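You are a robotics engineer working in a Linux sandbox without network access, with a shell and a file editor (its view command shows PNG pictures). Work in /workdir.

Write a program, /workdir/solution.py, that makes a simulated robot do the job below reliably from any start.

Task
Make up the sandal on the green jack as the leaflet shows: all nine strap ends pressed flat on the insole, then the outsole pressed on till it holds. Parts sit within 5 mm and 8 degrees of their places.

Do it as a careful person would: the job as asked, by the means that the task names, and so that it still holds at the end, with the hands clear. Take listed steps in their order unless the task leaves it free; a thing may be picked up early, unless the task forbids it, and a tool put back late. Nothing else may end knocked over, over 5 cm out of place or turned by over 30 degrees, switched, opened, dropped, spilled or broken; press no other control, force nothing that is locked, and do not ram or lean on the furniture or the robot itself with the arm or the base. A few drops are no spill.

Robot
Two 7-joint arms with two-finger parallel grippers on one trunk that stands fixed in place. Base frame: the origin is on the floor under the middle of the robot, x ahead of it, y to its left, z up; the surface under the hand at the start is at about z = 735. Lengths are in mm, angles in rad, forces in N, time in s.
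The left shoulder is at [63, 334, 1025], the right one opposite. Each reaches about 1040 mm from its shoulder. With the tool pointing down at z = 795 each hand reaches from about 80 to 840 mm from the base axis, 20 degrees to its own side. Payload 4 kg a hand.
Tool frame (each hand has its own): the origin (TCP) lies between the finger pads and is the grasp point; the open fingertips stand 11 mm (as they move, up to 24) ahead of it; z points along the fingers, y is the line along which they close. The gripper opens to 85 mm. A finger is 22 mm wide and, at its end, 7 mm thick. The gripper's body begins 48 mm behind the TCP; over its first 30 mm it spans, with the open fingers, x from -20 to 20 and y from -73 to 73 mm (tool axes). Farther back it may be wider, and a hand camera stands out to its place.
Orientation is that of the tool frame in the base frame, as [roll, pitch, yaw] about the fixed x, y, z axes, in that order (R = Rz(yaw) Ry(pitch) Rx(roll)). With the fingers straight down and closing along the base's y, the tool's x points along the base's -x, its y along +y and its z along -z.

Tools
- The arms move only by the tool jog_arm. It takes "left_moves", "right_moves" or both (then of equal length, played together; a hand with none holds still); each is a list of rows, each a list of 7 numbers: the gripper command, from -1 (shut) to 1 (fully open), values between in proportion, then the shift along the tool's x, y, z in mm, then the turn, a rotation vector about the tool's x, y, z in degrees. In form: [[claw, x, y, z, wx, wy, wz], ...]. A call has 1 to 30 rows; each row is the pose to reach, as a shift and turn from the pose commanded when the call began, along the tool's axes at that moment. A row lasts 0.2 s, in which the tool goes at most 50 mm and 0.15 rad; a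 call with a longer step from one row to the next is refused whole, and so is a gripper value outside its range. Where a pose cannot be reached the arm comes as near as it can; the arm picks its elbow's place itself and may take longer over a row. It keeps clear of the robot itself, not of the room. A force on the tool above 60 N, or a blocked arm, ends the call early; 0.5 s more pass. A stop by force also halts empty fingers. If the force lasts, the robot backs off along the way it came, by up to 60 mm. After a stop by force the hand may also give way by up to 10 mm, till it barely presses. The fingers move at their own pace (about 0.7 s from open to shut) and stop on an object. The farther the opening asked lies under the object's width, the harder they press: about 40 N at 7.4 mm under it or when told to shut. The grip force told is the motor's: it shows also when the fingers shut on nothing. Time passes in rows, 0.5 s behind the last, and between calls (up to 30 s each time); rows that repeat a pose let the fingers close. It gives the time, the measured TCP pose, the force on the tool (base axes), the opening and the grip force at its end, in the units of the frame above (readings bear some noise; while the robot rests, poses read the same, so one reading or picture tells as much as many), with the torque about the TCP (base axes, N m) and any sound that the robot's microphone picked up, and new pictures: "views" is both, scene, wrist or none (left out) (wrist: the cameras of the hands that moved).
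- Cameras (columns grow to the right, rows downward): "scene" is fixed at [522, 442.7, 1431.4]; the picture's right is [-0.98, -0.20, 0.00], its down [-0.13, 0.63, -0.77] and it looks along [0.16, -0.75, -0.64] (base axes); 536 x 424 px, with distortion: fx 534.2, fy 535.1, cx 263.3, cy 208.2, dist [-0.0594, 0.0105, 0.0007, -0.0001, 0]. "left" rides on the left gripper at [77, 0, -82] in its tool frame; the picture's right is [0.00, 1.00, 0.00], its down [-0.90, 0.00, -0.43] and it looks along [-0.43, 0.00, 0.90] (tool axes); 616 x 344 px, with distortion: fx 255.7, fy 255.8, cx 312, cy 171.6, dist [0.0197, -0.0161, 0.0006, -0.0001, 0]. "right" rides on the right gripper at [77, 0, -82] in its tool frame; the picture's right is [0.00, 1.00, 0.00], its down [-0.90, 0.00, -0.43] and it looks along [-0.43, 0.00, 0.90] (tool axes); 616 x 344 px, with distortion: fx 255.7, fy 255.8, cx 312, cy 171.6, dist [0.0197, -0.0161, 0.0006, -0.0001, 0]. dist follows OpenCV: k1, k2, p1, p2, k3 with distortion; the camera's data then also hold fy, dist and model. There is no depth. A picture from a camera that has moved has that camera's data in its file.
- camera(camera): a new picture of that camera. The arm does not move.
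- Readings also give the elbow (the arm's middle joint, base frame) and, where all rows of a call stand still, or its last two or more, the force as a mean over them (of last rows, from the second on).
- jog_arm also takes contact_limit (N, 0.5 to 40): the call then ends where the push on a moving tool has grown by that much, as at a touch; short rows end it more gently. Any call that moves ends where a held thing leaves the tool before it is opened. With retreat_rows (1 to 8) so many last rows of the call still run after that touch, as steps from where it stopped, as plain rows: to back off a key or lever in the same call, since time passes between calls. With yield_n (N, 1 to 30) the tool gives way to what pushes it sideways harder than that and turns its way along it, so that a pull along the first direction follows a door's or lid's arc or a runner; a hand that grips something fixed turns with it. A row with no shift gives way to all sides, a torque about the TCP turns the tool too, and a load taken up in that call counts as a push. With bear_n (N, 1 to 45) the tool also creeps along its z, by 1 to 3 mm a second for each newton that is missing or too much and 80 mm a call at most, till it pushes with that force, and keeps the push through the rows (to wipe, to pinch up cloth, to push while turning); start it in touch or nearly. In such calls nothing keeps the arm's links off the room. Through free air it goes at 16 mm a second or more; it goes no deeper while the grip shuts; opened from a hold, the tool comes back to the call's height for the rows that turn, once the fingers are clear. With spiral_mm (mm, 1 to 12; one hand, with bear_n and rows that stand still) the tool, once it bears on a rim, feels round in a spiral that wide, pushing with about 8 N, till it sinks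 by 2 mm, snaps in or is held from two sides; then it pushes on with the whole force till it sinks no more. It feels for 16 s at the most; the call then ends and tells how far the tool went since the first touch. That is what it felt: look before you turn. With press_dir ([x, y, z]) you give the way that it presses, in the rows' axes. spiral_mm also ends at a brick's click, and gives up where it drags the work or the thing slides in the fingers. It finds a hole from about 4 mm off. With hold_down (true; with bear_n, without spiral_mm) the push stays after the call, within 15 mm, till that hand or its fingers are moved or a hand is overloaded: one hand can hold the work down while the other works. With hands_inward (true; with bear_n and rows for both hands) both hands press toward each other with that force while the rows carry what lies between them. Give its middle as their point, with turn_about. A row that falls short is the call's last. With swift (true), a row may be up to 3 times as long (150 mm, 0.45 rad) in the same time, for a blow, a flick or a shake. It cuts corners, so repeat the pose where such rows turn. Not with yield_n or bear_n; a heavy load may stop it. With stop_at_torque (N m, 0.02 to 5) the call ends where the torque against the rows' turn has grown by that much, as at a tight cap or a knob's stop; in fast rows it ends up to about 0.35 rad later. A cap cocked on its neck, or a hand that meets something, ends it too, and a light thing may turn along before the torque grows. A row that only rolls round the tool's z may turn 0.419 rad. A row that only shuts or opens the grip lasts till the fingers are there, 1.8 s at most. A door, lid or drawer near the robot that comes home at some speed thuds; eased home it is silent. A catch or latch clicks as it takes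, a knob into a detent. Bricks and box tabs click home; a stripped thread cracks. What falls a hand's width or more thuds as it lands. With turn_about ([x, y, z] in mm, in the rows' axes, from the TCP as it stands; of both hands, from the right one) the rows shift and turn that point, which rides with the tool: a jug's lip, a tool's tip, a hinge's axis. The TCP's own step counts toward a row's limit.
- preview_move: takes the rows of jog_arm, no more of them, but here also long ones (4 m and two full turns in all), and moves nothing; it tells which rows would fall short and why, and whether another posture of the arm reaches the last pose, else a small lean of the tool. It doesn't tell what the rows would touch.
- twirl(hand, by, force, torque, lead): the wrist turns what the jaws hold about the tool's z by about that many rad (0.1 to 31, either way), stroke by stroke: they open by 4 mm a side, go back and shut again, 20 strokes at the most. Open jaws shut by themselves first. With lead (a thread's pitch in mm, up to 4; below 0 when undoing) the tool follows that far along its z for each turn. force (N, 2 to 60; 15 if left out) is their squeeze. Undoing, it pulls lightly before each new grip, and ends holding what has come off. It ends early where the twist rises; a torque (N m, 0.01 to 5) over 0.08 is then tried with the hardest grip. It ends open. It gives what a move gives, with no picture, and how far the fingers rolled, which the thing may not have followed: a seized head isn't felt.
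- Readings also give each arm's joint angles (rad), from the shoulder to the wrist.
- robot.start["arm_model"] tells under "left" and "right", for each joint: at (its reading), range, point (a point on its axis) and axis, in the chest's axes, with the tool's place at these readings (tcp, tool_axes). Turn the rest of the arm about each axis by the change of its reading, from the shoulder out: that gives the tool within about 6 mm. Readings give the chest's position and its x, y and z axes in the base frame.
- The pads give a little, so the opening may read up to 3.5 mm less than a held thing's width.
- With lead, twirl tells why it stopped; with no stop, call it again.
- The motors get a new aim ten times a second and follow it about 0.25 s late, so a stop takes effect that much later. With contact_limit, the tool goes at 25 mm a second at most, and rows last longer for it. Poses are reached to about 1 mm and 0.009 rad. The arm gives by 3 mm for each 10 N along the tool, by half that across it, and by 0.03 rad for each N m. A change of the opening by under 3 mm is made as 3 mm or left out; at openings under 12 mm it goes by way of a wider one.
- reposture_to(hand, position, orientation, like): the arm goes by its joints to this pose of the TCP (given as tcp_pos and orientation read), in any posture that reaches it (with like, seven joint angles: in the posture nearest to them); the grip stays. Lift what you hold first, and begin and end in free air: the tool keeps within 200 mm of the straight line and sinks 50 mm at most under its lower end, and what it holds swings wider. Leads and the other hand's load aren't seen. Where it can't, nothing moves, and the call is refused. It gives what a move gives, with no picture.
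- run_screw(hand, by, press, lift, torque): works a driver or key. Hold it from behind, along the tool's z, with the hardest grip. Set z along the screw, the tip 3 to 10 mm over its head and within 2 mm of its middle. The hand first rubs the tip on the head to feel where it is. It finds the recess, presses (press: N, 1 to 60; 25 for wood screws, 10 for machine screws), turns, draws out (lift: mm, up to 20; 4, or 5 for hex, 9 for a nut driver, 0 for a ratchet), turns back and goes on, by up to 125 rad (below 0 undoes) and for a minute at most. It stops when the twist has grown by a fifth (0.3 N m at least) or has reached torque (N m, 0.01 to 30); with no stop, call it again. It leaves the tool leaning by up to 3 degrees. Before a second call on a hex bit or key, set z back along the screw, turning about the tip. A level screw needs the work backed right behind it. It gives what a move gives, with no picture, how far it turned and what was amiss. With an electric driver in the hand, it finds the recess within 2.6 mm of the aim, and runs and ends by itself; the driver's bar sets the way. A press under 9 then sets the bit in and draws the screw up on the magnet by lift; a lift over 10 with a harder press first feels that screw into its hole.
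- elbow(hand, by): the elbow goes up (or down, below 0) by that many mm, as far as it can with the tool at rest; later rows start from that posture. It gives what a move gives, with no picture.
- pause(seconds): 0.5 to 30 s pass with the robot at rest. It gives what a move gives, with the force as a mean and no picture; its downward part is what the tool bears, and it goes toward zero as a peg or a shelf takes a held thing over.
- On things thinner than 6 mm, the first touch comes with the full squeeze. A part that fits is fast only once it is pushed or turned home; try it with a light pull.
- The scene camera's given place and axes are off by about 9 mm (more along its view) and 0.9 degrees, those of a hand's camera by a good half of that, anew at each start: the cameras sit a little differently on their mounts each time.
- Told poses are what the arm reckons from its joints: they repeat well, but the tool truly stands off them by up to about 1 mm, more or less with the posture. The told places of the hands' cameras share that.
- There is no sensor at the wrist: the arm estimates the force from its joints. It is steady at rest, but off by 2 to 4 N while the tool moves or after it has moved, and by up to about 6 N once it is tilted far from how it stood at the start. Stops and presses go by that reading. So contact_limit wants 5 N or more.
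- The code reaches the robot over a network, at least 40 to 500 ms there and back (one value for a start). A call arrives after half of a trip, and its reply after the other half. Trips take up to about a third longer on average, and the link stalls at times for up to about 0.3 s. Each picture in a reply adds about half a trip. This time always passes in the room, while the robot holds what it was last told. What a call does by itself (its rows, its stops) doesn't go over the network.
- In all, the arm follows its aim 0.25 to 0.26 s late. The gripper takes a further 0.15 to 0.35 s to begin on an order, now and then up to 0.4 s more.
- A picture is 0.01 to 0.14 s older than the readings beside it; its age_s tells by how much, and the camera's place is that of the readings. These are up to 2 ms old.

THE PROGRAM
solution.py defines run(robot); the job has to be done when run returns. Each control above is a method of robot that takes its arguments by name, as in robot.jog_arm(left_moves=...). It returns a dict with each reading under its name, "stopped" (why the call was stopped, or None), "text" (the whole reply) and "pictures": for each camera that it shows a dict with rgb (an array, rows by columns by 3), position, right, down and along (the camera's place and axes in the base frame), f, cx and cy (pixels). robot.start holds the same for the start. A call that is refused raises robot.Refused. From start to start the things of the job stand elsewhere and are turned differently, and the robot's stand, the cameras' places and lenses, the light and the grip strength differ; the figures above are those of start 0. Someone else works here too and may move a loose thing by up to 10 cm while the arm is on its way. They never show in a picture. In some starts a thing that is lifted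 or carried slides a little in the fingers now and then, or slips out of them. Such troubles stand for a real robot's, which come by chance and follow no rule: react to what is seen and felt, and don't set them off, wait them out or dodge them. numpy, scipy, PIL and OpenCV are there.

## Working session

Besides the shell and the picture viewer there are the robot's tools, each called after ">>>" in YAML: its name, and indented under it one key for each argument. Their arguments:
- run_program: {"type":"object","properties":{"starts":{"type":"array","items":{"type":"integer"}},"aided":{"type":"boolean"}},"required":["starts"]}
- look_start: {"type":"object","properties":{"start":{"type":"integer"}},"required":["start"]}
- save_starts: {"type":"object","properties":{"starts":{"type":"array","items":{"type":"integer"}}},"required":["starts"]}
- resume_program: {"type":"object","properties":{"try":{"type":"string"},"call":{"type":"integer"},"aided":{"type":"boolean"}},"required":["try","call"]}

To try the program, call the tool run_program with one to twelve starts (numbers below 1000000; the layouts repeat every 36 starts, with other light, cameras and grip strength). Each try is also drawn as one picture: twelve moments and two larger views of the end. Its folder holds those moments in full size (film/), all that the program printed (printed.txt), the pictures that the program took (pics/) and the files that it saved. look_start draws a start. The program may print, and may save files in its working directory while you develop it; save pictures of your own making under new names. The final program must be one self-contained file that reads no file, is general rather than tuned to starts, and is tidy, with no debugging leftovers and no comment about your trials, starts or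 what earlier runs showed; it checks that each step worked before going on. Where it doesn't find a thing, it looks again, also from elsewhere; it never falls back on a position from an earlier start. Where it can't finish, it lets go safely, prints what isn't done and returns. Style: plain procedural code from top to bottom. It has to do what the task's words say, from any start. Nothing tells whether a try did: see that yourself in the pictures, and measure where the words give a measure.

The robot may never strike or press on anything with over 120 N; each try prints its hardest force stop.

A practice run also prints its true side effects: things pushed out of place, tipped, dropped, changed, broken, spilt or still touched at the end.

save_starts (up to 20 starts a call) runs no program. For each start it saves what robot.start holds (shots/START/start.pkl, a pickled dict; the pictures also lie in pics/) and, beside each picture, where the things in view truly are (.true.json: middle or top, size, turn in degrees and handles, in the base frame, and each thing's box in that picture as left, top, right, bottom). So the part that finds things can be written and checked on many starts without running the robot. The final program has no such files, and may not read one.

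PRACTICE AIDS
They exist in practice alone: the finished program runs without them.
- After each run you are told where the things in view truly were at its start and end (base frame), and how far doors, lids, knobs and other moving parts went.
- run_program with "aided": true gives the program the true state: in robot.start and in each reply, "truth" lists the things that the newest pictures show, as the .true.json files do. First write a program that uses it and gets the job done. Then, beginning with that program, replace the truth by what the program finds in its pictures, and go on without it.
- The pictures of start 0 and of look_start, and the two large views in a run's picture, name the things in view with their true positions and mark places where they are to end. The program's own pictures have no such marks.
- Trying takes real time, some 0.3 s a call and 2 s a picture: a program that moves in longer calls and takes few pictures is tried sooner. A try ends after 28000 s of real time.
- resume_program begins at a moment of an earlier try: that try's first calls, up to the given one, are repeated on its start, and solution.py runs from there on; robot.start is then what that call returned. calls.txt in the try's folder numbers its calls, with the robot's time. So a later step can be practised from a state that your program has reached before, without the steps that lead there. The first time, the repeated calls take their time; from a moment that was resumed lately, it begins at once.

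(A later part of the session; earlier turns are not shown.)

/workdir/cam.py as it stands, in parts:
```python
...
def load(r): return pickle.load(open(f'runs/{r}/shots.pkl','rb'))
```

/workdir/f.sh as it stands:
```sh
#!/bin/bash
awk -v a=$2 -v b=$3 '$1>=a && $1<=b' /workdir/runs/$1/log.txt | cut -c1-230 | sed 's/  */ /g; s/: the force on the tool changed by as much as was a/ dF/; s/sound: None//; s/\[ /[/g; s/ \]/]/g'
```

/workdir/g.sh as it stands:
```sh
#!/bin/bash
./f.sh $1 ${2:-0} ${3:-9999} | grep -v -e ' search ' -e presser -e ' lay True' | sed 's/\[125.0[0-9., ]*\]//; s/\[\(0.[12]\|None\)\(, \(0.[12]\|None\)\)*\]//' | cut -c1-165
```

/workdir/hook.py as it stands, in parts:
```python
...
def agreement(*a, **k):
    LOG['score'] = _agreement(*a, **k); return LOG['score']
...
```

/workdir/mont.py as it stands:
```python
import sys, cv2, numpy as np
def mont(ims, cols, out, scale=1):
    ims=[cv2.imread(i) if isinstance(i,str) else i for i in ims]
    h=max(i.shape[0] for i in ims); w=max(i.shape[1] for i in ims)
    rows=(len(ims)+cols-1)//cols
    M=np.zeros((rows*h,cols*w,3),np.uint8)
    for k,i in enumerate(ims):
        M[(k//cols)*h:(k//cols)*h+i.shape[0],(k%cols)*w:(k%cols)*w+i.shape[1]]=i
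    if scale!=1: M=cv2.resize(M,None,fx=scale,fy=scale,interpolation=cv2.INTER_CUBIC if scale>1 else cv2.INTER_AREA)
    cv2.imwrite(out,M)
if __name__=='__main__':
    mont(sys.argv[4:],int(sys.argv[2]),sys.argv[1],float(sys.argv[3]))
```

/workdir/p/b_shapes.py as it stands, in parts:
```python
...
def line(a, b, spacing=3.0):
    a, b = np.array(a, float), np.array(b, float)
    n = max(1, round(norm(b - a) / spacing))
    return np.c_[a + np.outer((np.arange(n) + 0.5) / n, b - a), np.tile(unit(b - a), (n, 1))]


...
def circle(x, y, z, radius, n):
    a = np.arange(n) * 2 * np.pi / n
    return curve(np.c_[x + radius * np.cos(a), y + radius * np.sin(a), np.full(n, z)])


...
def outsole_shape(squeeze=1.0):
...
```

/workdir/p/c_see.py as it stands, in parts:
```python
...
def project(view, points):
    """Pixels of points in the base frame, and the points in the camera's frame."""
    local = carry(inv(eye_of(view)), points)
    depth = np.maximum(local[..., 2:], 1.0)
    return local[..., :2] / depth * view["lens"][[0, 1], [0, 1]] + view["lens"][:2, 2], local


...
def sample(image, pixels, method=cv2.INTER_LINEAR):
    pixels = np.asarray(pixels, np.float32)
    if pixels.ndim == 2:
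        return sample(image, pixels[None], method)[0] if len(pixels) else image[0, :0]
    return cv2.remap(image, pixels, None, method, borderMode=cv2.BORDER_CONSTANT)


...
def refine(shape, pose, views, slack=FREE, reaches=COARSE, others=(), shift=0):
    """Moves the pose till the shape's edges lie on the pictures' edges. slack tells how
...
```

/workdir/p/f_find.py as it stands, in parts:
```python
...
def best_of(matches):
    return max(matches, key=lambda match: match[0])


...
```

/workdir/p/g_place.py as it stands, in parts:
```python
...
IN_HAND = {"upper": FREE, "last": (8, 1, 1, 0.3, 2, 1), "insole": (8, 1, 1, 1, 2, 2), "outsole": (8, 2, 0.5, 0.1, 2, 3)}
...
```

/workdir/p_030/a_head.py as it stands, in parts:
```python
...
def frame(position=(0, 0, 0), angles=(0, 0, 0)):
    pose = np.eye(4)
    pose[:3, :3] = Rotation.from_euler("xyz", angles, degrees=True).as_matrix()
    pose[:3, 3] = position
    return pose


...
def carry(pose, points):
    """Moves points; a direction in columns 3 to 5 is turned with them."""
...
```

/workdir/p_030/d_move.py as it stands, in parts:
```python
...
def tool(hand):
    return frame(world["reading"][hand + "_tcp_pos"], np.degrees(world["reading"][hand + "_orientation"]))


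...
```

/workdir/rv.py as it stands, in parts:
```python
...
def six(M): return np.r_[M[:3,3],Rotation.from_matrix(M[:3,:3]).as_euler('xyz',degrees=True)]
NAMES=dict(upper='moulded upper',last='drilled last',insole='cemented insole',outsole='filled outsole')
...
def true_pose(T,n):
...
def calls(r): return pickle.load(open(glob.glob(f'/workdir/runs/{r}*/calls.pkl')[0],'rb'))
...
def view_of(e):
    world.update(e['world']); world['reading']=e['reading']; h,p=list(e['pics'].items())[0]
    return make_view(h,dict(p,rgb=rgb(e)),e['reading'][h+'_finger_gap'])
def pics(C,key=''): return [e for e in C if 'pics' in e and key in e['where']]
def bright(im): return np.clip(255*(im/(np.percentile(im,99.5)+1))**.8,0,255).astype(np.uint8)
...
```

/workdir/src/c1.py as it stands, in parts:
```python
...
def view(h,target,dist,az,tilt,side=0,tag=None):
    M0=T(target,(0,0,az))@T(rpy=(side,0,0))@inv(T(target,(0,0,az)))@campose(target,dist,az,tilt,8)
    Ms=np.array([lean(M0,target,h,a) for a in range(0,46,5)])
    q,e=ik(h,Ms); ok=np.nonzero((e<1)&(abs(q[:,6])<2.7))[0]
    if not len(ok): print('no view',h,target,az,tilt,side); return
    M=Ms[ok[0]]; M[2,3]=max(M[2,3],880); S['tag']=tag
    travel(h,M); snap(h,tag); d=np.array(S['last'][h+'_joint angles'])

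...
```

```bash
cd /workdir && cat p/c_see.py; cat rv.py
```

```text
# ------------------------------------------------------------------------------ seeing

def camera_pose(picture):
    pose = frame(picture["position"])
    axes = np.c_[picture["right"], picture["down"], picture["along"]]
    pose[:3, :3] = Rotation.from_matrix(axes).as_matrix()
    return pose


def make_view(hand, picture, gap):
    lens = np.array([[picture["f"], 0, picture["cx"]], [0, picture.get("fy", picture["f"]), picture["cy"]], [0, 0, 1]])
    size = picture["rgb"].shape[1::-1]
    maps = cv2.initUndistortRectifyMap(lens, np.array(picture.get("dist", np.zeros(5))), None, lens, size, cv2.CV_32FC1)
    tone = cv2.GaussianBlur(12 * np.sqrt(picture["rgb"].astype(np.float32) + 4), (0, 0), 0.6)
    tone = cv2.remap(tone, *maps, cv2.INTER_CUBIC, borderMode=cv2.BORDER_REPLICATE)
    told = camera_pose(picture)
    return dict(hand=hand, lens=lens, tone=tone, told=told, tool=told @ inv(world["mount"][hand]), gap=gap)


def eye_of(view):
    return view["told"] @ world["mount_error"][view["hand"]]


def project(view, points):
    """Pixels of points in the base frame, and the points in the camera's frame."""
    local = carry(inv(eye_of(view)), points)
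    depth = np.maximum(local[..., 2:], 1.0)
    return local[..., :2] / depth * view["lens"][[0, 1], [0, 1]] + view["lens"][:2, 2], local


def fingertip(gap):
    """How far the fingertips stand ahead of the TCP at an opening."""
    return np.interp(gap, [0, 14, 27, 42, 60, 72, 85], [24.0, 23.9, 23.2, 21.6, 18.6, 15.6, 11.4])


def finger_boxes(gap):
    """Each finger's pad, its back and its link, as boxes in the tool frame."""
    y, z = gap / 2, fingertip(gap)
    boxes = [(-11, 11, y, y + 7.5, z - 38, z), (-8, 8, y + 2, y + 12, z - 45, z - 4),
             (-14, 14, y + 1, y + 32, z - 70, z - 39)]
    return boxes + [(x0, x1, -y1, -y0, z0, z1) for x0, x1, y0, y1, z0, z1 in boxes]


def open_pixels(view):
    """The pixels that no finger covers."""
    key = world["mount_error"][view["hand"]].tobytes()
    if view.get("key") != key:
        free = np.zeros(view["tone"].shape[:2], np.uint8)
        free[3:-3, 3:-3] = 1
        for box in finger_boxes(view["gap"]):
            corners = np.stack(np.meshgrid(box[:2], box[2:4], box[4:]), -1).reshape(-1, 3)
            hull = cv2.convexHull(project(view, carry(view["tool"], corners))[0].astype(np.int32))
            cv2.fillConvexPoly(free, hull, 0)
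        margin = 3 if view["hand"] in world["jack"] else 16
        view.update(key=key, free=cv2.erode(free, np.ones((2 * margin + 1,) * 2, np.uint8)))
    return view["free"]


def sample(image, pixels, method=cv2.INTER_LINEAR):
    pixels = np.asarray(pixels, np.float32)
    if pixels.ndim == 2:
        return sample(image, pixels[None], method)[0] if len(pixels) else image[0, :0]
    return cv2.remap(image, pixels, None, method, borderMode=cv2.BORDER_CONSTANT)


def in_sight(points, eye, things):
    """Which points the eye sees past the things, given as (shape, pose)."""
    seen, toward = np.ones(len(points), bool), unit(eye - points)
    steps = np.r_[np.arange(2.6, 90, 1.1), np.arange(90, 150, 2.0)].astype(np.float32)[:, None]
    for shape, pose in things:
        rays = carry(inv(pose), np.c_[points, toward][seen]).astype(np.float32)
        cells = (rays[:, None, :3] + (0.5 - shape["corner"]).astype(np.float32) + rays[:, None, 3:] * steps).astype(np.int32)
        index = np.ravel_multi_index(tuple(np.moveaxis(cells, -1, 0)), shape["grid"].shape, mode="clip")
        seen[seen] = ~shape["grid"].ravel()[index].any(1)
    return seen


def edges_seen(shape, pose, eye, others=()):
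    """The shape's edges and outline as an eye sees them, in the shape's own frame."""
    skin, local = shape["skin"], carry(inv(pose), eye)
    facing = (skin[..., 3:] * (local - skin[..., :3])).sum(2)
    turning = facing[:, 0] * facing[:, 1] < 0
    share = abs(facing[turning, ::-1]) / abs(facing[turning]).sum(1, keepdims=True)
    rim = (skin[turning] * share[..., None]).sum(1)
    edges = np.vstack([shape["edges"], np.c_[rim[:, :3], unit(np.cross(rim[:, 3:], local - rim[:, :3]))]])
    return edges[in_sight(carry(pose, edges[:, :3]), eye, [(shape, pose), *others])]


def edge_field(tone, blur):
    """Edge strength and direction; the angle is doubled, so both senses count alike."""
    dx, dy = [cv2.Sobel(tone, cv2.CV_32F, *order, scale=1 / 8) for order in ((1, 0), (0, 1))]
    field = np.dstack([(dx * dx - dy * dy).sum(2), 2 * (dx * dy).sum(2)])
    field /= (dx * dx + dy * dy).sum(2)[..., None] + 12
    return cv2.GaussianBlur(field, (0, 0), blur)


def edge_pixels(view, edges, masked=True):
    """Which edges show in the view, with their pixels and normals there."""
    pixels, local = project(view, edges[:, :3])
    along = project(view, edges[:, :3] + edges[:, 3:])[0] - pixels
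    shown = (local[:, 2] > 30) & (norm(along, axis=1) * local[:, 2] > 0.25 * view["lens"][0, 0])
    free = open_pixels(view) if masked else np.ones(view["tone"].shape[:2], np.uint8)
    shown &= sample(free, pixels, cv2.INTER_NEAREST) > 0
    return shown, pixels[shown], unit(along[shown, ::-1] * (1, -1))


def doubled(normals):
    return np.c_[normals[:, 0] ** 2 - normals[:, 1] ** 2, 2 * normals[:, 0] * normals[:, 1]]


def best_shift(view, pixels, normals, reach):
    """The shift of at most reach pixels that lays the edges best on the picture's."""
    steps = np.arange(-reach, reach + 0.1, 1.5)
    shifts = np.stack(np.meshgrid(steps, steps), -1).reshape(-1, 2)
    if "field" not in view:
        view["field"] = edge_field(view["tone"], 1.3)
    score = (sample(view["field"], pixels + shifts[:, None]) * doubled(normals)).sum((1, 2))
    return shifts[(score * (1 - 0.1 * norm(shifts, axis=1) / reach)).argmax()]


def nearest_edges(view, pixels, normals, reach):
    """For each pixel the offset along its normal to an edge of the picture, and a weight."""
    steps = np.arange(-reach - 1, reach + 1.01, 0.5)
    lines = pixels[:, None] + normals[:, None] * steps[:, None]
    sideways = normals[:, None, ::-1] * (1, -1)
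    profile = sum(sample(view["tone"], lines + k * sideways, cv2.INTER_CUBIC) for k in (-1.2, 0, 1.2)) / 3
    slope = norm(profile[:, 2:] - profile[:, :-2], axis=2)
    before, here, after, steps = slope[:, :-2], slope[:, 1:-1], slope[:, 2:], steps[2:-2]
    score = np.where((here >= before) & (here > after), np.minimum(here, 25), 0) * np.exp(-(steps / reach) ** 2)
    best = np.arange(len(pixels)), score.argmax(1)
    bend = np.minimum(before[best] - 2 * here[best] + after[best], -1e-6)
    weight = np.clip((here[best] - 1.5) / 8, 0, 1) * (score[best] > 0)
    return np.where(weight > 0, steps[best[1]] + 0.25 * (before[best] - after[best]) / bend, 0), weight


def edge_equations(view, edges, reach, shift=0, masked=True):
    """Offsets (pixels) from edges in the base frame to the picture's, their weights, and
    how each offset answers to a move of its point, in the base frame."""
    shown, pixels, normals = edge_pixels(view, edges, masked)
    if len(pixels) < 8:
        return np.zeros(len(edges), bool), np.zeros(0), np.zeros(0), np.zeros((0, 3))
    start = best_shift(view, pixels, normals, shift) if shift else np.zeros(2)
    offset, weight = nearest_edges(view, pixels + start, normals, reach)
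    weight /= 1 + (offset / max(0.5, reach / 3)) ** 2
    local = project(view, edges[shown, :3])[1]
    pull = normals * view["lens"][[0, 1], [0, 1]] / local[:, 2:]
    pull = np.c_[pull, -(pull * local[:, :2]).sum(1) / local[:, 2]]
    return shown, offset + normals @ start, weight, pull @ eye_of(view)[:3, :3].T


def twist_rows(points, pull, pose):
    """How the offsets answer to a small shift and turn of the points, along the axes of pose."""
    return np.c_[pull @ pose[:3, :3], np.radians(np.cross(points - pose[:3, 3], pull)) @ pose[:3, :3]]


FREE = (20, 20, 20, 20, 20, 20)
LEVEL = (20, 20, 0.01, 0.005, 0.005, 20)
COARSE = (6, 6, 4, 4, 3, 3, 2, 2, 1.5)
FINE = (3, 3, 2, 2, 1.5, 1.5)


def refine(shape, pose, views, slack=FREE, reaches=COARSE, others=(), shift=0):
    """Moves the pose till the shape's edges lie on the pictures' edges. slack tells how
    far it may go along and about its own axes."""
    stiffness, gone = np.diag(1 / np.square(slack)), np.zeros(6)
    for k, reach in enumerate(reaches):
        if k % 3 == 0:
            seen = [edges_seen(shape, pose, eye_of(view)[:3, 3], others) for view in views]
        left, right = stiffness.copy(), -stiffness @ gone
        for view, edges in zip(views, seen):
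            edges = carry(pose, edges)
            shown, offset, weight, pull = edge_equations(view, edges, reach, shift if k == 0 else 0)
            rows = twist_rows(edges[shown, :3], pull, pose)
            left += rows.T * weight @ rows
            right += rows.T * weight @ offset
        step = np.linalg.solve(left, right)
        gone += step
        pose = pose @ twist(step[:3], step[3:])
    return pose


def white_balance(views):
    """The gains that take a camera's colour cast out, judged by the hand's grey finger pads."""
    pads = list(product(range(-5, 9, 2), (-42.6, 42.6), range(-20, 1, 2)))
    tones = np.vstack([sample(view["tone"], project(view, carry(view["tool"], pads))[0]) for view in views])
    cast = np.log(np.median(tones, 0) / PAD_TINT)
    cast -= cast.mean()
    cast -= np.clip(cast, -0.02, 0.02)
    return np.exp(cast.max() - cast)


def colour_share(view, colour, pixels):
    """How well pixels suit a colour, from 0 to 1, whatever the light's strength."""
    tone = np.clip(sample(view["tone"], pixels) * world["gains"][view["hand"]], 20, 193)
    red, green, blue = np.moveaxis(2 * np.log(tone), -1, 0)
    warm, lemon = red - green, green - blue
    fits = {"green": np.minimum(0.02 - warm, lemon + 0.15) / 0.08,
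            "yellow": np.minimum(lemon - 0.55, 0.6 - warm) / 0.15,
            "white": np.minimum(0.52 - abs(red - blue), 0.22 - abs(warm)) / 0.12,
            "pale": np.minimum(0.85 - abs(red - blue), warm + 0.08) / 0.15,
            "wood": np.minimum(lemon - 0.15, 0.55 - warm) / 0.1}
    return np.clip(fits[colour], 0, 1)


def colours_at(view, colour, points):
    """How well the points that show in the view suit the colour."""
    pixels = project(view, points)[0]
    return colour_share(view, colour, pixels)[sample(open_pixels(view), pixels, cv2.INTER_NEAREST) > 0]


def edge_hits(view, edges):
    """How well the picture bears out each of the edges that show in it, from 0 to 1."""
    _, pixels, normals = edge_pixels(view, edges)
    if len(pixels) < 4:
        return np.zeros(0)
    if "sharp" not in view:
        view["sharp"] = edge_field(view["tone"], 0.6)
    offset, weight = nearest_edges(view, pixels, normals, 2)
    aligned = (unit(sample(view["sharp"], pixels)) * doubled(normals)).sum(1)
    return np.minimum(3 * weight, 1) * np.exp(-(offset / 1.2) ** 2) * np.clip(aligned, 0, 1)


def agreement(shape, pose, views, others=()):
    """How well the pictures bear out the shape at this pose, from 0 to 1."""
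    spots, hits, colours = carry(pose, shape["spots"]), [], []
    for view in views:
        eye = eye_of(view)[:3, 3]
        hits.append(edge_hits(view, carry(pose, edges_seen(shape, pose, eye, others))))
        colours.append(colours_at(view, shape["colour"], spots[in_sight(spots, eye, others)]))
    hits, colours = np.hstack(hits), np.hstack(colours)
    tint = min(1.0, 0.2 + 1.6 * colours.mean()) if len(colours) else 1.0
    return hits.sum() / (len(hits) + 20) * tint


def hunt(shape, views, lies, middle, reach, cell, count):
    """Likely poses of the shape within reach (x, y) of middle, at any yaw, in any of the
    lies (poses without x, y and yaw). The pictures are laid onto a stack of level planes,
    where the edges that all views agree on add up."""
    half = np.ceil(np.divide(reach, cell)).astype(int)
    rim, layer = int(100 / cell), 2 * cell
    xs, ys = [middle[k] + cell * np.arange(-half[k] - rim, half[k] + rim + 1) for k in (0, 1)]
    ground = np.stack(np.meshgrid(xs, ys), -1)
    templates = []
    for lie in lies:
        edges = carry(lie, edges_seen(shape, lie, lie[:3, 3] + (0, 0, 400)))
        edges = edges[abs(edges[:, 5]) < 0.75]
        templates.append(edges[::1 + len(edges) // 220])
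    heights = np.concatenate([edges[:, 2] for edges in templates])
    bins = np.arange(8) * np.pi / 4
    planes = np.zeros((round(np.ptp(heights) / layer) + 1, 8, len(ys), len(xs)), np.int8)
    for k in np.unique(np.round((heights - heights.min()) / layer).astype(int)):
        points = np.dstack([ground, np.full(ground.shape[:2], heights.min() + k * layer)])
        total, votes = 0, 0.7
        for view in views:
            pixels, local = project(view, points)
            free = cv2.erode(sample(open_pixels(view), pixels, cv2.INTER_NEAREST), np.ones((3, 3), np.uint8))
            weight = free * unit(local)[..., 2].astype(np.float32)
            total = total + edge_field(sample(view["tone"], pixels), 0.5) * weight[..., None]
            votes = votes + weight
        total = total / votes[..., None]
        total = total - cv2.GaussianBlur(total, (0, 0), 2)
        planes[k] = np.moveaxis(total @ [np.cos(bins), np.sin(bins)] * 100, -1, 0)
    windows = np.lib.stride_tricks.sliding_window_view(planes, (2 * half[1] + 1, 2 * half[0] + 1), (2, 3))
    found = []
    for lie, template in zip(lies, templates):
        level = np.round((template[:, 2] - heights.min()) / layer).astype(int)
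        for yaw in np.arange(0, 360, 2 * cell):
            turn = frame(angles=(0, 0, yaw))
            edges = carry(turn, template)
            direction = np.round(np.arctan2(edges[:, 3], -edges[:, 4]) * 8 / np.pi).astype(int) % 8
            column, row = (np.round(edges[:, :2] / cell).astype(int) + rim).T
            score = windows[level, direction, row, column].sum(0, dtype=np.int16) / (len(edges) + 20)
            for _ in range(3):
                row, column = np.unravel_index(score.argmax(), score.shape)
                found.append((score[row, column], xs[column + rim], ys[row + rim], turn @ lie))
                score[max(0, row - 8):row + 9, max(0, column - 8):column + 9] = -1
    poses = []
    for _, x, y, pose in sorted(found, key=lambda hit: -hit[0])[:1500]:
        pose = frame((x, y, 0)) @ pose
        if not any(norm(pose[:3, 3] - other[:3, 3]) < 10 and apart(pose, other)[1] < 20 for other in poses):
            poses.append(pose)
        if len(poses) == count:
            break
    return poses


def finger_edges(side):
    """Edges of one wide open finger in the tool frame."""
    return np.vstack([line(np.multiply(a, (1, side, 1)), np.multiply(b, (1, side, 1)), 1.5) for a, b in FINGER_LINES])


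def calibrate(hand, jack, views, blended):
    """Fits the jack's pose and the way the hand's camera sits on its mount, from views of
    the jack and from a blend of many views, in which only the hand's own fingers are sharp."""
    shape, gone = world["shapes"]["jack"], np.zeros(12)
    world["mount_error"][hand] = np.eye(4)
    for reach, shift in [(4, 20), (4, 14), (4, 8), (4, 0), (3, 0), (3, 0), (2, 0), (2, 0), (1.5, 0), (1.5, 0)]:
        stiffness = np.diag(1 / np.square([*LEVEL, 3, 3, 6, *[0.02 if shift > 10 else 0.3] * 3]))
        left, right = stiffness.copy(), -stiffness @ gone
        sets = [(view, carry(jack, edges_seen(shape, jack, eye_of(view)[:3, 3])), True) for view in views]
        sets += [(blended, carry(blended["tool"], finger_edges(side)), False) for side in (-1, 1)] * 3
        for view, edges, on_jack in sets:
            shown, offset, weight, pull = edge_equations(view, edges, reach, shift, on_jack)
            points = edges[shown, :3]
            rows = np.c_[twist_rows(points, pull, jack) * on_jack, -twist_rows(points, pull, eye_of(view))]
            left += rows.T * weight @ rows
            right += rows.T * weight @ offset
        step = np.linalg.solve(left, right)
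        gone += step
        jack = jack @ twist(step[:3], step[3:6])
        world["mount_error"][hand] = twist(gone[6:9], gone[9:])
    return jack


import glob,pickle,time,sys,os
for f in sorted(glob.glob('/workdir/p/[a-h]_*.py')): exec(compile(open(f).read(),f,'exec'))
from mont import mont
np.set_printoptions(precision=1,suppress=True,linewidth=190)
def six(M): return np.r_[M[:3,3],Rotation.from_matrix(M[:3,:3]).as_euler('xyz',degrees=True)]
NAMES=dict(upper='moulded upper',last='drilled last',insole='cemented insole',outsole='filled outsole')
ORD='first second third fourth fifth sixth seventh eighth ninth'.split()
def shapes(): world['shapes']=dict(jack=jack_shape(),upper=upper_shape(),last=last_shape(),insole=insole_shape(),outsole=outsole_shape())
def true_pose(T,n):
    if NAMES[n] not in T: return None
    t=T[NAMES[n]]; M=frame(t['centre'],(0,0,t['yaw']))
    if n=='upper':
        A=[(0,0,0)];B=[t['centre']]
        for o,s in zip(ORD,STRAPS):
            if o+' strap end' in T: A.append((s[0],s[1],34.5)); B.append(T[o+' strap end']['pivot'])
        if len(A)>3:
            A,B=np.array(A),np.array(B); M[:3,:3]=Rotation.align_vectors(B-B.mean(0),A-A.mean(0))[0].as_matrix(); M[:3,3]=B.mean(0)-M[:3,:3]@A.mean(0)
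    return M
def calls(r): return pickle.load(open(glob.glob(f'/workdir/runs/{r}*/calls.pkl')[0],'rb'))
def rgb(e): return cv2.imdecode(list(e['pics'].values())[0]['rgb'],1)
def view_of(e):
    world.update(e['world']); world['reading']=e['reading']; h,p=list(e['pics'].items())[0]
    return make_view(h,dict(p,rgb=rgb(e)),e['reading'][h+'_finger_gap'])
def pics(C,key=''): return [e for e in C if 'pics' in e and key in e['where']]
def bright(im): return np.clip(255*(im/(np.percentile(im,99.5)+1))**.8,0,255).astype(np.uint8)
def plain(E,cols=3,scale=.7,out='v/a.png'):
    ims=[]
    for e in E:
        im=bright(rgb(e)[:,:,::-1]).copy(); cv2.putText(im,f"{e['n']} {e['where'][-28:]}",(5,22),0,.7,(0,0,255),2); ims.append(im)
    mont(ims,cols,out,scale)
def draw(view,things,C,half,out=450,lab='',others=(),dots=True):
    uv,l=project(view,np.array(C,float)); r=half*256/l[2]; s=out/(2*r); M=np.array([[s,0,out/2-s*uv[0]],[0,s,out/2-s*uv[1]]])
    im=cv2.warpAffine(view['tone'][:,:,::-1].copy(),M,(out,out),flags=cv2.INTER_CUBIC); im=(np.maximum(im,0)/12)**2-4; im=bright(np.maximum(im,0))
    if dots: fr=cv2.warpAffine(open_pixels(view),M,(out,out)); im[fr==0,0]=120
    for sh,P in things if dots else ():
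        for u in edge_pixels(view,carry(P,edges_seen(sh,P,eye_of(view)[:3,3],others)))[1]*s+M[:,2]:
            if abs(u).max()<3000: cv2.circle(im,(int(u[0]*16),int(u[1]*16)),13,(255,0,255),-1,cv2.LINE_AA,4)
    cv2.putText(im,str(lab),(5,22),0,.7,(0,0,255),2); return im
def rd(e,h):
    r=e['reply']; return r.get(h+'_tcp_pos'),r.get(h+'_force'),r.get(h+'_finger_gap'),r.get(h+'_grasp_force'),(r['stopped'] or '')[:70]
shapes(); world['gains']=dict.fromkeys(HANDS,np.ones(3))
```

```bash
cd /workdir && ./g.sh 033_start25 60 140 | head -40; cat cl.py; cat t_out.py; ls runs | tr '\n' ' '
```

```text
63 158s held True 0.59 gap 13.9 rel [6.6 -3.1 186. 0.3 0. 0.2] err [0.1 0.4 -0.3 0.2 -0. -0.1] tilt 0
66 162s held True 0.61 gap 13.9 rel [6.3 -2.3 119.3 -0.2 0.1 -0.2] err [-0.5 0.1 -0.5 0.5 0.5 0.2] tilt 0
71 167s place/bring/lay left stop: row 6 (left hand) dFs  F [0.4, -1.5, 0.8] at [577.6, -131.1, 855.4] gap 13.9
80 186s measure upper 0.50 rel [5.5 -0.6 86.3 0.7 0.4 -1.1] err [-0.3 -0.5 1.2 0.7 0.4 0.4] tilt 0
80 186s measure upper 0.51 rel [5.8 0.2 85.1 0.9 0.5 -1.7] err [-0. 0.2 -0. 0.9 0.5 -0.3] tilt 0
80 186s PLACED upper u[5.8 -0.1 85.1 -1.4] 
87 205s measure last 0.71 rel [-42. -122.3 52. -0.4 -0.4 15.1] err [-0.3 0.1 0.4 -0.4 -0.4 -0.4] tilt 0
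92 215s grip last right True score 0.46 gap 45.6 37.6 roll -0 pitch -10 yaw -0 flip 0 cost 0.2
96 221s held True 0.56 gap 41.5 rel [1.5 1.4 154.7 0.4 29.2 1.] err [0.4 -0.4 -1. 0.4 29.2 -1.4] tilt 30
98 224s place/bring/lay right stop: row 2 (right hand) dF  F [0.9, 0.1, -0.8] at [530.7, -162.8, 917.7] gap 41.5
99 226s held True 0.61 gap 41.5 rel [5.1 0. 150.3 -0.1 1.2 -0.5] err [-0.1 0.2 -0.4 -0.1 1.2 -0.9] tilt 2
100 226s place/bring/lay/settle right stop: row 2 (right hand) dF  F [0.0, -1.0, -0.4] at [530.7, -163.3, 917.3] gap 41.5
101 228s place/bring/lay right stop: row 2 (right hand) dF  F [-0.5, 0.7, 1.5] at [530.3, -163.1, 916.9] gap 41.5
104 232s place/bring/lay right stop: row 2 (right hand) dF  F [-0.4, -0.1, -1.0] at [531.4, -163.0, 915.5] gap 41.5
105 233s held True 0.63 gap 41.5 rel [7.2 0.5 150.9 0.2 -1.5 -0.3] err [0. -0.4 -0.8 0.2 -1.5 -0.8] tilt 1
106 233s place/bring/lay/settle right stop: row 2 (right hand) dF  F [0.9, -0.6, -0.8] at [531.6, -162.8, 915.6] gap 41.5
107 235s place/bring/lay right stop: row 2 (right hand) dF  F [-1.9, -1.2, -1.6] at [531.7, -162.9, 915.8] gap 41.5
108 236s place/bring/lay right stop:  F [0.4, -0.9, 3.0] at [531.6, -166.6, 914.2] gap 41.1
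111 257s place/bring/lay right stop: row 2 (right hand) dF  F [1.2, -0.3, -0.5] at [531.8, -164.1, 915.2] gap 41.1
112 258s held True 0.63 gap 41.1 rel [9.1 -0.8 151.8 -0.1 -3.9 -0.2] err [-0.1 0.2 -0.9 -0.1 -3.9 -0.7] tilt 3
113 258s place/bring/lay/settle right stop: row 2 (right hand) dF  F [1.5, -0.1, -2.1] at [531.3, -163.9, 915.9] gap 41.1
114 260s place/bring/lay right stop: row 3 (right hand) dF  F [3.0, 0.3, -0.2] at [532.2, -164.3, 916.2] gap 41.1
115 261s place/bring/lay right stop:  F [0.5, 0.3, 5.9] at [533.2, -168.5, 915.5] gap 41.1
116 280s lay False
120 287s place/bring/put_back right stop: row 8 (right hand) dF  F [2.8, 3.5, -0.7] at [482.8, -303.0, 835.3] gap 41.1
122 293s PUT BACK
129 305s measure last 0.14 rel [-38.7 -121.8 51.1 -0.8 -1. 15.3] err [-0.5 98.8 26.4 -0.8 -1. -62.1] tilt 75
129 305s measure last 0.38 rel [7.8 -7.3 51.3 -0.9 2.8 167.8] err [121.4 78.3 26.6 -0.9 2.8 90.3] tilt 75
exec(open("rv.py").read())
import re
C=calls(sys.argv[1]); a,b=int(sys.argv[2]),int(sys.argv[3]); N=sys.argv[4:]
for e in C:
    if a<=e['n']<=b:
        if e['kind']=='jog_arm':
            h='left' if 'left_moves' in e['kw'] else 'right'; r=e['reply']; m=e['kw'][h+'_moves']
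            s=f"{e['n']} {r['time']:.1f} {e['where'][-14:]} {h[0]} {np.array(r[h+'_tcp_pos'])} {np.degrees(r[h+'_orientation']).round()} F{np.array(r[h+'_force'])} gap {r[h+'_finger_gap']}/{(m[-1][0]+1)*42.5:.0f} {r[h+'_grasp_force']}N n{len(m)} {(r['stopped'] or '')[11:52]} {r.get('sound') or ''}"
        else: s=f"{e['n']} pic "+' '.join(f"{n} {e['truth'][NAMES[n]]['centre']} yaw {e['truth'][NAMES[n]]['yaw']} tilt {e['truth'][NAMES[n]]['tilt']}" for n in N if NAMES[n] in e.get('truth',{}))
        print(re.sub(r'\s+',' ',s))
exec(open("rv.py").read())
import re
for d in sorted(glob.glob('runs/0[2-9]*_start*/calls.pkl')):
    r=d.split('/')[1]
    if int(r[:3])<int(sys.argv[1]): continue
    C=pickle.load(open(d,'rb'))
    for i,e in enumerate(C):
        if e['where'].endswith('bond/place/bring/lay/let_go') and not C[i-1]['where'].endswith('let_go'):
            b=[x for x in C[:i] if 'pics' in x][-1]; a=[x for x in C[i:] if 'pics' in x][:3]
            if not a: continue
            TA={}; [TA.update(x['truth']) for x in a]
            TB={}; [TB.update(x['truth']) for x in [x for x in C[:i] if 'pics' in x][-12:]]
            h=list(b['pics'])[0]; J=b['world']['poses']['jack']
            def P(T,n): return true_pose(T,n)
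            if P(TA,'insole') is None: TA[NAMES['insole']]=TB[NAMES['insole']]; fl='?'
            else: fl=' '
            def sh(n): return (six(inv(J)@P(TA,n))-six(inv(J)@P(TB,n)))[[0,1,5]]
            O=P(TA,'outsole'); mid=carry(inv(O)@P(TA,'upper'),(-26.15,1.35,34.5))[1]
            mid0=carry(inv(P(TB,'outsole'))@P(TB,'upper'),(-26.15,1.35,34.5))[1]
            f=[C[k]['reply'][h+'_force'][2] for k in (i-3,i-2,i-1)]; z=[C[k]['reply'][h+'_tcp_pos'][2] for k in (i-3,i-2,i-1)]
            G=inv(b['world']['held'][h][1])
            s=f"{r.replace('_start','/')} {e['n']} {h[0]} p{np.degrees(np.arctan(G[2,0]/G[2,2])):.0f} dz {z[1]-z[0]+8:.1f} {z[2]-z[0]+8:.1f} F {f} gap {C[i-2]['reply'][h+'_finger_gap']} | up {sh('upper')} in{fl}{sh('insole')} | o-i {six(inv(P(TA,'insole'))@O)[[0,1,2,5]]} mid {mid:.1f}"
            print(re.sub(r'\s+',' ',s))
002_start1 004_start0 005_start0 006_start29 007_start29 008_start29 009_start29 010_start29 011_start29 012_start29 013_start29 014_start29 015_start29 016_start29 017_start29 018_start29 019_start0 019_start5 020_start1 020_start10 020_start16 020_start20 020_start23 020_start31 020_start32 020_start34 020_start4 020_start9 021_start9 022_start9 023_start9 024_start0 024_start5 024_start9 025_start0 025_start20 025_start31 025_start34 025_start4 025_start9 026_start0 026_start1 026_start2 026_start3 026_start31 026_start32 026_start4 026_start6 027_start11 027_start12 027_start3 027_start32 027_start33 027_start4 027_start7 027_start8 028_start8 029_start8 030_start10 030_start12 030_start13 030_start14 030_start32 030_start4 031_start14 031_start15 031_start16 031_start17 031_start18 031_start19 031_start32 031_start34 032_start34 033_start21 033_start22 033_start23 033_start24 033_start25 033_start26 033_start27 033_start28 
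```

```bash
cd /workdir && export OMP_NUM_THREADS=1 OPENBLAS_NUM_THREADS=1 && cat > t_cross.py <<'E'
exec(open("rv.py").read())
ims=[]
for r in ('033_start21','033_start22','031_start15','027_start7'):
    C=calls(r)
    g=[e for e in pics(C,'bond/place/bring/grip')][0]; h=[e for e in pics(C,'bond/place/bring/lay/look_at_held')][0]
    for e in (g,h):
        v=view_of(e); P=true_pose(e['truth'],'outsole')
        xs,ys=np.meshgrid(np.arange(-60,40,.2),np.arange(35,-35,-.2))
        pts=carry(P,np.dstack([xs,ys,np.full(xs.shape,7.)]))
        im=sample(v['tone'],project(v,pts)[0],cv2.INTER_CUBIC); im=bright(np.maximum((im/12)**2-4,0))[:,:,::-1].copy()
        for x in range(-60,40,10): cv2.line(im,((x+60)*5,0),((x+60)*5,8+8*(x==0)),(0,0,255))
        cv2.putText(im,f"{r} gap {v['gap']}",(5,340),0,.6,(0,0,255),1); ims.append(im)
mont(ims,2,'v/a.png',.9)
E
python t_cross.py; grep -h "grip outsole" runs/03[0-3]*/log.txt | awk '{print $10,$11}' | tr '\n' ';'
```

```text
74.4 roll;38.4 roll;58.0 roll;40.3 roll;58.5 roll;38.4 roll;58.4 roll;58.4 roll;39.6 roll;39.3 roll;58.1 roll;38.4 roll;58.8 roll;38.8 roll;58.5 roll;39.4 roll;58.5 roll;38.4 roll;58.0 roll;40.3 roll;58.8 roll;38.7 roll;58.1 roll;38.4 roll;58.8 roll;40.3 roll;58.5 roll;58.5 roll;58.9 roll;58.5 roll;39.5 roll;58.5 roll;58.1 roll;58.5 roll;40.3 roll;58.5 roll;52.8 3.1;59.3 29.3;59.3 29.5;50.4 6.1;58.0 36.3;50.5 6.7;58.1 35.4;50.1 5.9;58.8 41.0;59.1 40.5;51.7 3.6;77.1 0.1;47.2 19.9;48.0 6.6;58.0 30.7;58.0 30.1;48.4 6.4;58.0 29.9;50.0 4.8;49.6 5.4;58.4 41.1;49.9 5.3;58.8 41.5;50.0 5.3;58.3 35.7;
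```

View /workdir/v/a.png

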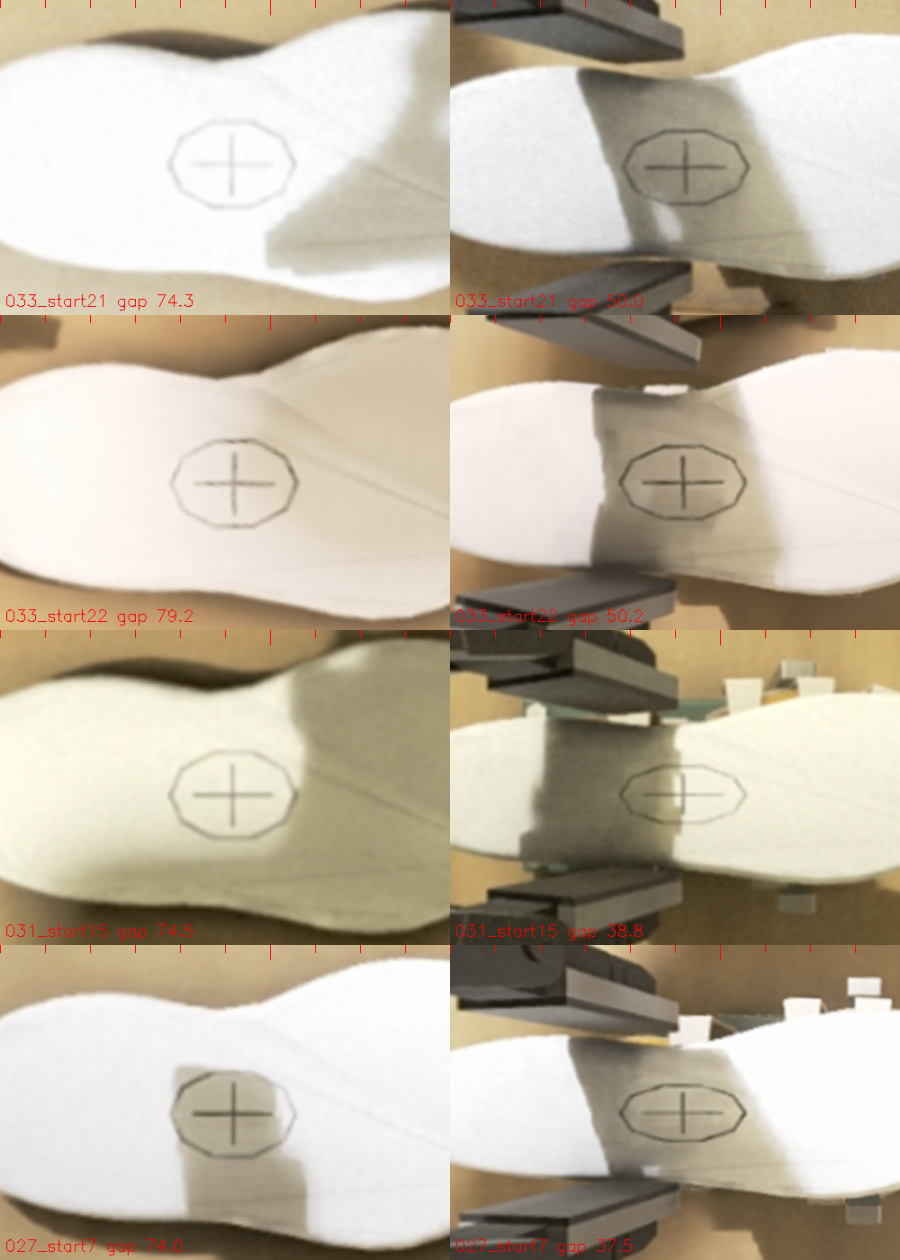

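```bash
cd /workdir && export OMP_NUM_THREADS=1 OPENBLAS_NUM_THREADS=1 && cat > t_cross2.py <<'E'
exec(open("rv.py").read())
CROSS=(-8.2,-2.0,7)
def on_cross(pose, view, squeeze):
    ring = circle(0, 0, 0, 1, 36)[:, :3] * (13.8, 9.7, 0)
    marks = (np.vstack([ring, line((-8, 0, 0), (8, 0, 0), 2)[:, :3], line((0, -6, 0), (0, 6, 0), 1)[:, :3]]) + CROSS) * (1, squeeze, 1)
    shifts = np.array(list(product(np.arange(-10, 10.1, 0.25), np.arange(-4, 4.1, 0.25), [0])))
    lines = cv2.morphologyEx(view["tone"].mean(2), cv2.MORPH_BLACKHAT, np.ones((7, 7), np.uint8))
    dark = np.sqrt(sample(lines, project(view, carry(pose, marks + shifts[:, None]))[0])).mean(1)
    return pose @ frame(shifts[dark.argmax()]), dark.max(), np.median(dark)
A=[]
for d in sorted(glob.glob('runs/0[2-9]*_start*/calls.pkl')):
    r=d.split('/')[1]
    if int(r[:3])<26: continue
    C=pickle.load(open(d,'rb'))
    for e in pics(C,'look_at_held'):
        h=list(e['pics'])[0]; name,hold=e['world']['held'][h]
        if name!='outsole' or true_pose(e['truth'],name) is None: continue
        v=view_of(e); T=true_pose(e['truth'],name); sq=min(1,v['gap']/60); sh=outsole_shape(sq)
        P=refine(sh,tool(h)@hold,[v],IN_HAND[name],(8,8,6,4,3,2,2,1.5))
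        Q,a,b=on_cross(P,v,sq)
        A.append([v['gap'],*six(inv(T)@P)[[0,1,2,5]],*six(inv(T)@Q)[:2],a,b,e['truth'][NAMES[name]]['tilt']])
        if abs(A[-1][5])>1.3 or abs(A[-1][6])>1.3 or a<1.5*b: print(r,e['n'],np.array(A[-1]))
A=np.array(A); np.set_printoptions(precision=2)
for m in (A[:,0]<44,A[:,0]>=44): print(m.sum(),np.median(A[m],0),1.48*np.median(abs(A[m]-np.median(A[m],0)),0),A[m].std(0),sep='\n')
E
python t_cross2.py
```

```text
026_start31 238 [40.  -1.5  2.4 -0.   0.4  0.   1.4  3.2  0.9  4. ]
026_start4 252 [37.3 -6.1 -1.5  1.6  0.3  0.4 -3.2  2.2  0.9  0. ]
026_start4 254 [37.3  0.3 -2.1  2.7  0.7 -1.  -3.4  2.   0.7  2. ]
026_start6 239 [38.9 -0.1 -0.5  1.2 -0.2  1.7 -1.   3.   1.   2. ]
026_start6 258 [58.3 -0.2 -0.3  0.4  0.6  1.3 -0.8  4.   1.   0. ]
027_start12 81 [40.7 -6.  -1.3 -0.3 -0.8 -2.5 -0.9  4.3  1.7  4. ]
027_start12 84 [40.7 -6.3 -1.1  0.  -0.3 -3.1 -0.1  4.2  1.7  4. ]
027_start3 63 [38.3  0.   2.1  1.  -0.2  1.5  1.3  4.5  1.2  3. ]
027_start3 66 [38.3 -0.3  2.2  1.1  0.1  1.5  1.5  4.6  1.3  4. ]
027_start3 123 [38.3  0.2 -0.   2.1 -0.1  1.9 -0.3  4.6  1.3  2. ]
027_start33 64 [39.6 -0.6 -0.5 -0.3  0.6 -1.6 -0.6  5.1  1.3  3. ]
027_start33 72 [39.6  0.1  0.4 -6.4  0.5  2.1 -0.5  3.1  1.2  3. ]
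027_start33 78 [39.1 -0.2 -0.3 -6.5  1.5  1.6 -1.2  3.   1.2  3. ]
027_start33 105 [39.1 -0.1 -0.1 -0.5  0.2 -1.3 -0.4  5.2  1.3  3. ]
027_start33 108 [39.1  0.6 -0.5  0.1  0.1 -1.6 -0.7  5.1  1.3  3. ]
027_start33 114 [39.1  1.4 -0.6  0.2 -0.1 -1.6 -0.6  5.   1.1  3. ]
027_start33 120 [39.1  1.  -1.4  0.1 -0.4 -2.2 -1.1  5.1  1.1  3. ]
027_start33 146 [38.9  0.1 -0.2 -0.  -0.5 -1.6 -0.4  5.   1.2  1. ]
027_start33 149 [38.9 -0.1  0.3 -4.3  0.3 -2.  -0.7  3.4  1.3  1. ]
027_start33 154 [38.9 -0.3  0.4 -3.7 -0.1 -2.2 -0.3  3.3  1.1  2. ]
027_start33 190 [39.6  0.6 -1.1  0.9  0.1 -1.7 -0.8  5.1  1.3  3. ]
027_start33 196 [39.6  1.  -0.7  0.7  0.1 -1.5 -0.5  5.1  1.2  3. ]
027_start33 202 [39.6  0.9 -1.2  0.9 -0.9 -1.6 -0.9  5.1  1.1  3. ]
027_start4 65 [39.6  0.2 -1.5  0.3 -0.1  1.2 -1.5  4.2  2.3  0. ]
027_start4 101 [39.6  0.2 -0.7  0.9  0.5  1.5 -1.   4.1  1.2  3. ]
027_start7 64 [38.5 -0.3 -0.8 -0.5  0.5 -0.  -1.3  3.4  1.1  1. ]
027_start7 113 [38.5 -1.  -1.2  0.8 -0.4  0.5 -1.4  3.4  1.1  3. ]
027_start7 116 [38.5 -0.9 -1.1  0.7 -0.4  0.9 -1.6  3.3  1.1  3. ]
033_start24 287 [47.6 -0.2  1.1  1.9  0.3  1.   1.4  4.2  1.2  3. ]
110
[38.9  -0.45 -0.15  0.14  0.05  0.36 -0.58  3.96  1.15  2.  ]
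[0.74 0.97 0.66 0.88 0.41 0.6  0.53 0.85 0.13 1.48]
[0.74 1.31 0.79 1.49 0.45 0.96 0.72 0.72 0.21 1.46]
37
[57.9  -0.3   0.31  0.29  0.28  0.59 -0.25  3.92  1.06  1.  ]
[2.07 0.4  0.3  0.47 0.37 0.55 0.45 0.28 0.08 0.  ]
[4.44 0.62 0.48 0.59 0.37 0.44 0.62 0.39 0.09 0.77]
```

```bash
cd /workdir && export OMP_NUM_THREADS=1 OPENBLAS_NUM_THREADS=1 && cat > t_cross3.py <<'E'
exec(open("t_cross2.py").read().split("A=[]")[0])
A=[]
rng=np.random.default_rng(0)
for d in sorted(glob.glob('runs/0[2-9]*_start*/calls.pkl')):
    r=d.split('/')[1]
    if int(r[:3])<26: continue
    C=pickle.load(open(d,'rb'))
    for e in pics(C,'look_at_held'):
        h=list(e['pics'])[0]; name,hold=e['world']['held'][h]
        if name!='outsole' or true_pose(e['truth'],name) is None: continue
        v=view_of(e); T=true_pose(e['truth'],name); sq=min(1,v['gap']/60); sh=outsole_shape(sq)
        G=tool(h)@hold@frame((rng.choice([-6,0,6]),0,0))
        def match(g,R=(8,8,6,4,3,2,2,1.5)):
            P=refine(sh,g,[v],IN_HAND[name],R); return agreement(sh,P,[v]),P
        a=match(G); b=match(on_cross(G,v,sq)[0]); c=best_of([match(G@frame((x,0,0))) for x in (-7,0,7)])
        A.append([v['gap'],*[six(inv(T)@m[1])[0] for m in (a,b,c)],a[0],b[0],c[0]])
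A=np.array(A); np.set_printoptions(precision=2)
for m in (A[:,0]<44,(A[:,0]>=44)&(A[:,0]<55),A[:,0]>55): print(m.sum(),np.median(A[m],0),A[m].std(0),(abs(A[m][:,1:4])>2.2).sum(0),sep='\n')
E
python t_cross3.py; python t_out.py 33
```

```text
110
[38.9  -0.45 -0.34 -0.4   0.65  0.66  0.66]
[0.74 1.43 0.92 1.   0.07 0.06 0.06]
[9 3 6]
18
[50.   -0.33 -0.28 -0.31  0.68  0.68  0.69]
[1.24 0.86 0.55 0.55 0.07 0.05 0.05]
[1 0 0]
19
[58.5  -0.38 -0.38 -0.38  0.69  0.69  0.69]
[0.36 0.66 0.65 0.66 0.04 0.04 0.04]
[0 0 0]
033/21 265 l p-9 dz 0.3 0.3 F [0.7, 4.4, 5.5] gap 58.0 | up [ 0.3 0.3 -0.9] in [ 1. -0.1 -1. ] | o-i [ 0. 0. 11. 1.] mid 0.4
033/22 273 r p-19 dz -0.7 -0.8 F [2.3, 2.4, 3.4] gap 58.7 | up [ 0.1 0.6 -0.7] in [0. 1. 0.] | o-i [-1. 0. 11. 0.] mid -0.4
033/23 313 l p-29 dz -1.4 -1.4 F [-2.5, 1.7, 3.3] gap 57.6 | up [-0.3 -0. -0.1] in [0. 0. 0.] | o-i [ 5.8 -1.9 10. 0. ] mid 0.0
033/23 339 l p-30 dz 1.9 0.5 F [-1.5, -0.2, -1.3] gap 58.8 | up [-0.1 0.6 -0.9] in [ 0.2 1. -1. ] | o-i [ 0.9 -1.1 10. 1. ] mid -0.8
033/24 293 r p10 dz 2.1 1.9 F [-1.8, 0.1, 0.0] gap 57.5 | up [ 0.6 0. -1. ] in [-1.1 -1.9 2. ] | o-i [ 1. -0.1 12. -3. ] mid 0.9
033/24 414 r p1 dz 1.0 1.1 F [-2.3, -1.7, 0.3] gap 57.5 | up [-0.5 -0.7 1.2] in [-1. 0.1 1. ] | o-i [-0. -1. 11. 0.] mid 0.7
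033/26 286 l p-9 dz 0.8 -0.1 F [-1.5, 0.8, 3.3] gap 58.0 | up [-0. -0.1 -0.2] in [-0.6 -2.9 1. ] | o-i [-1. 0.2 11. -1. ] mid -0.8
033/27 247 l p-41 dz 3.1 2.7 F [-1.1, 0.3, 2.6] gap 57.6 | up [ 0.1 -0.3 -0.7] in [-2. -0.1 -1. ] | o-i [ 0. 0. 11. 2.] mid -0.8
033/28 247 r p-19 dz -1.1 -0.9 F [-0.4, 3.0, 3.8] gap 58.7 | up [ 0.1 0.7 -1. ] in [-1. 0.1 0. ] | o-i [-0. 0. 11. 0.] mid 0.1
```

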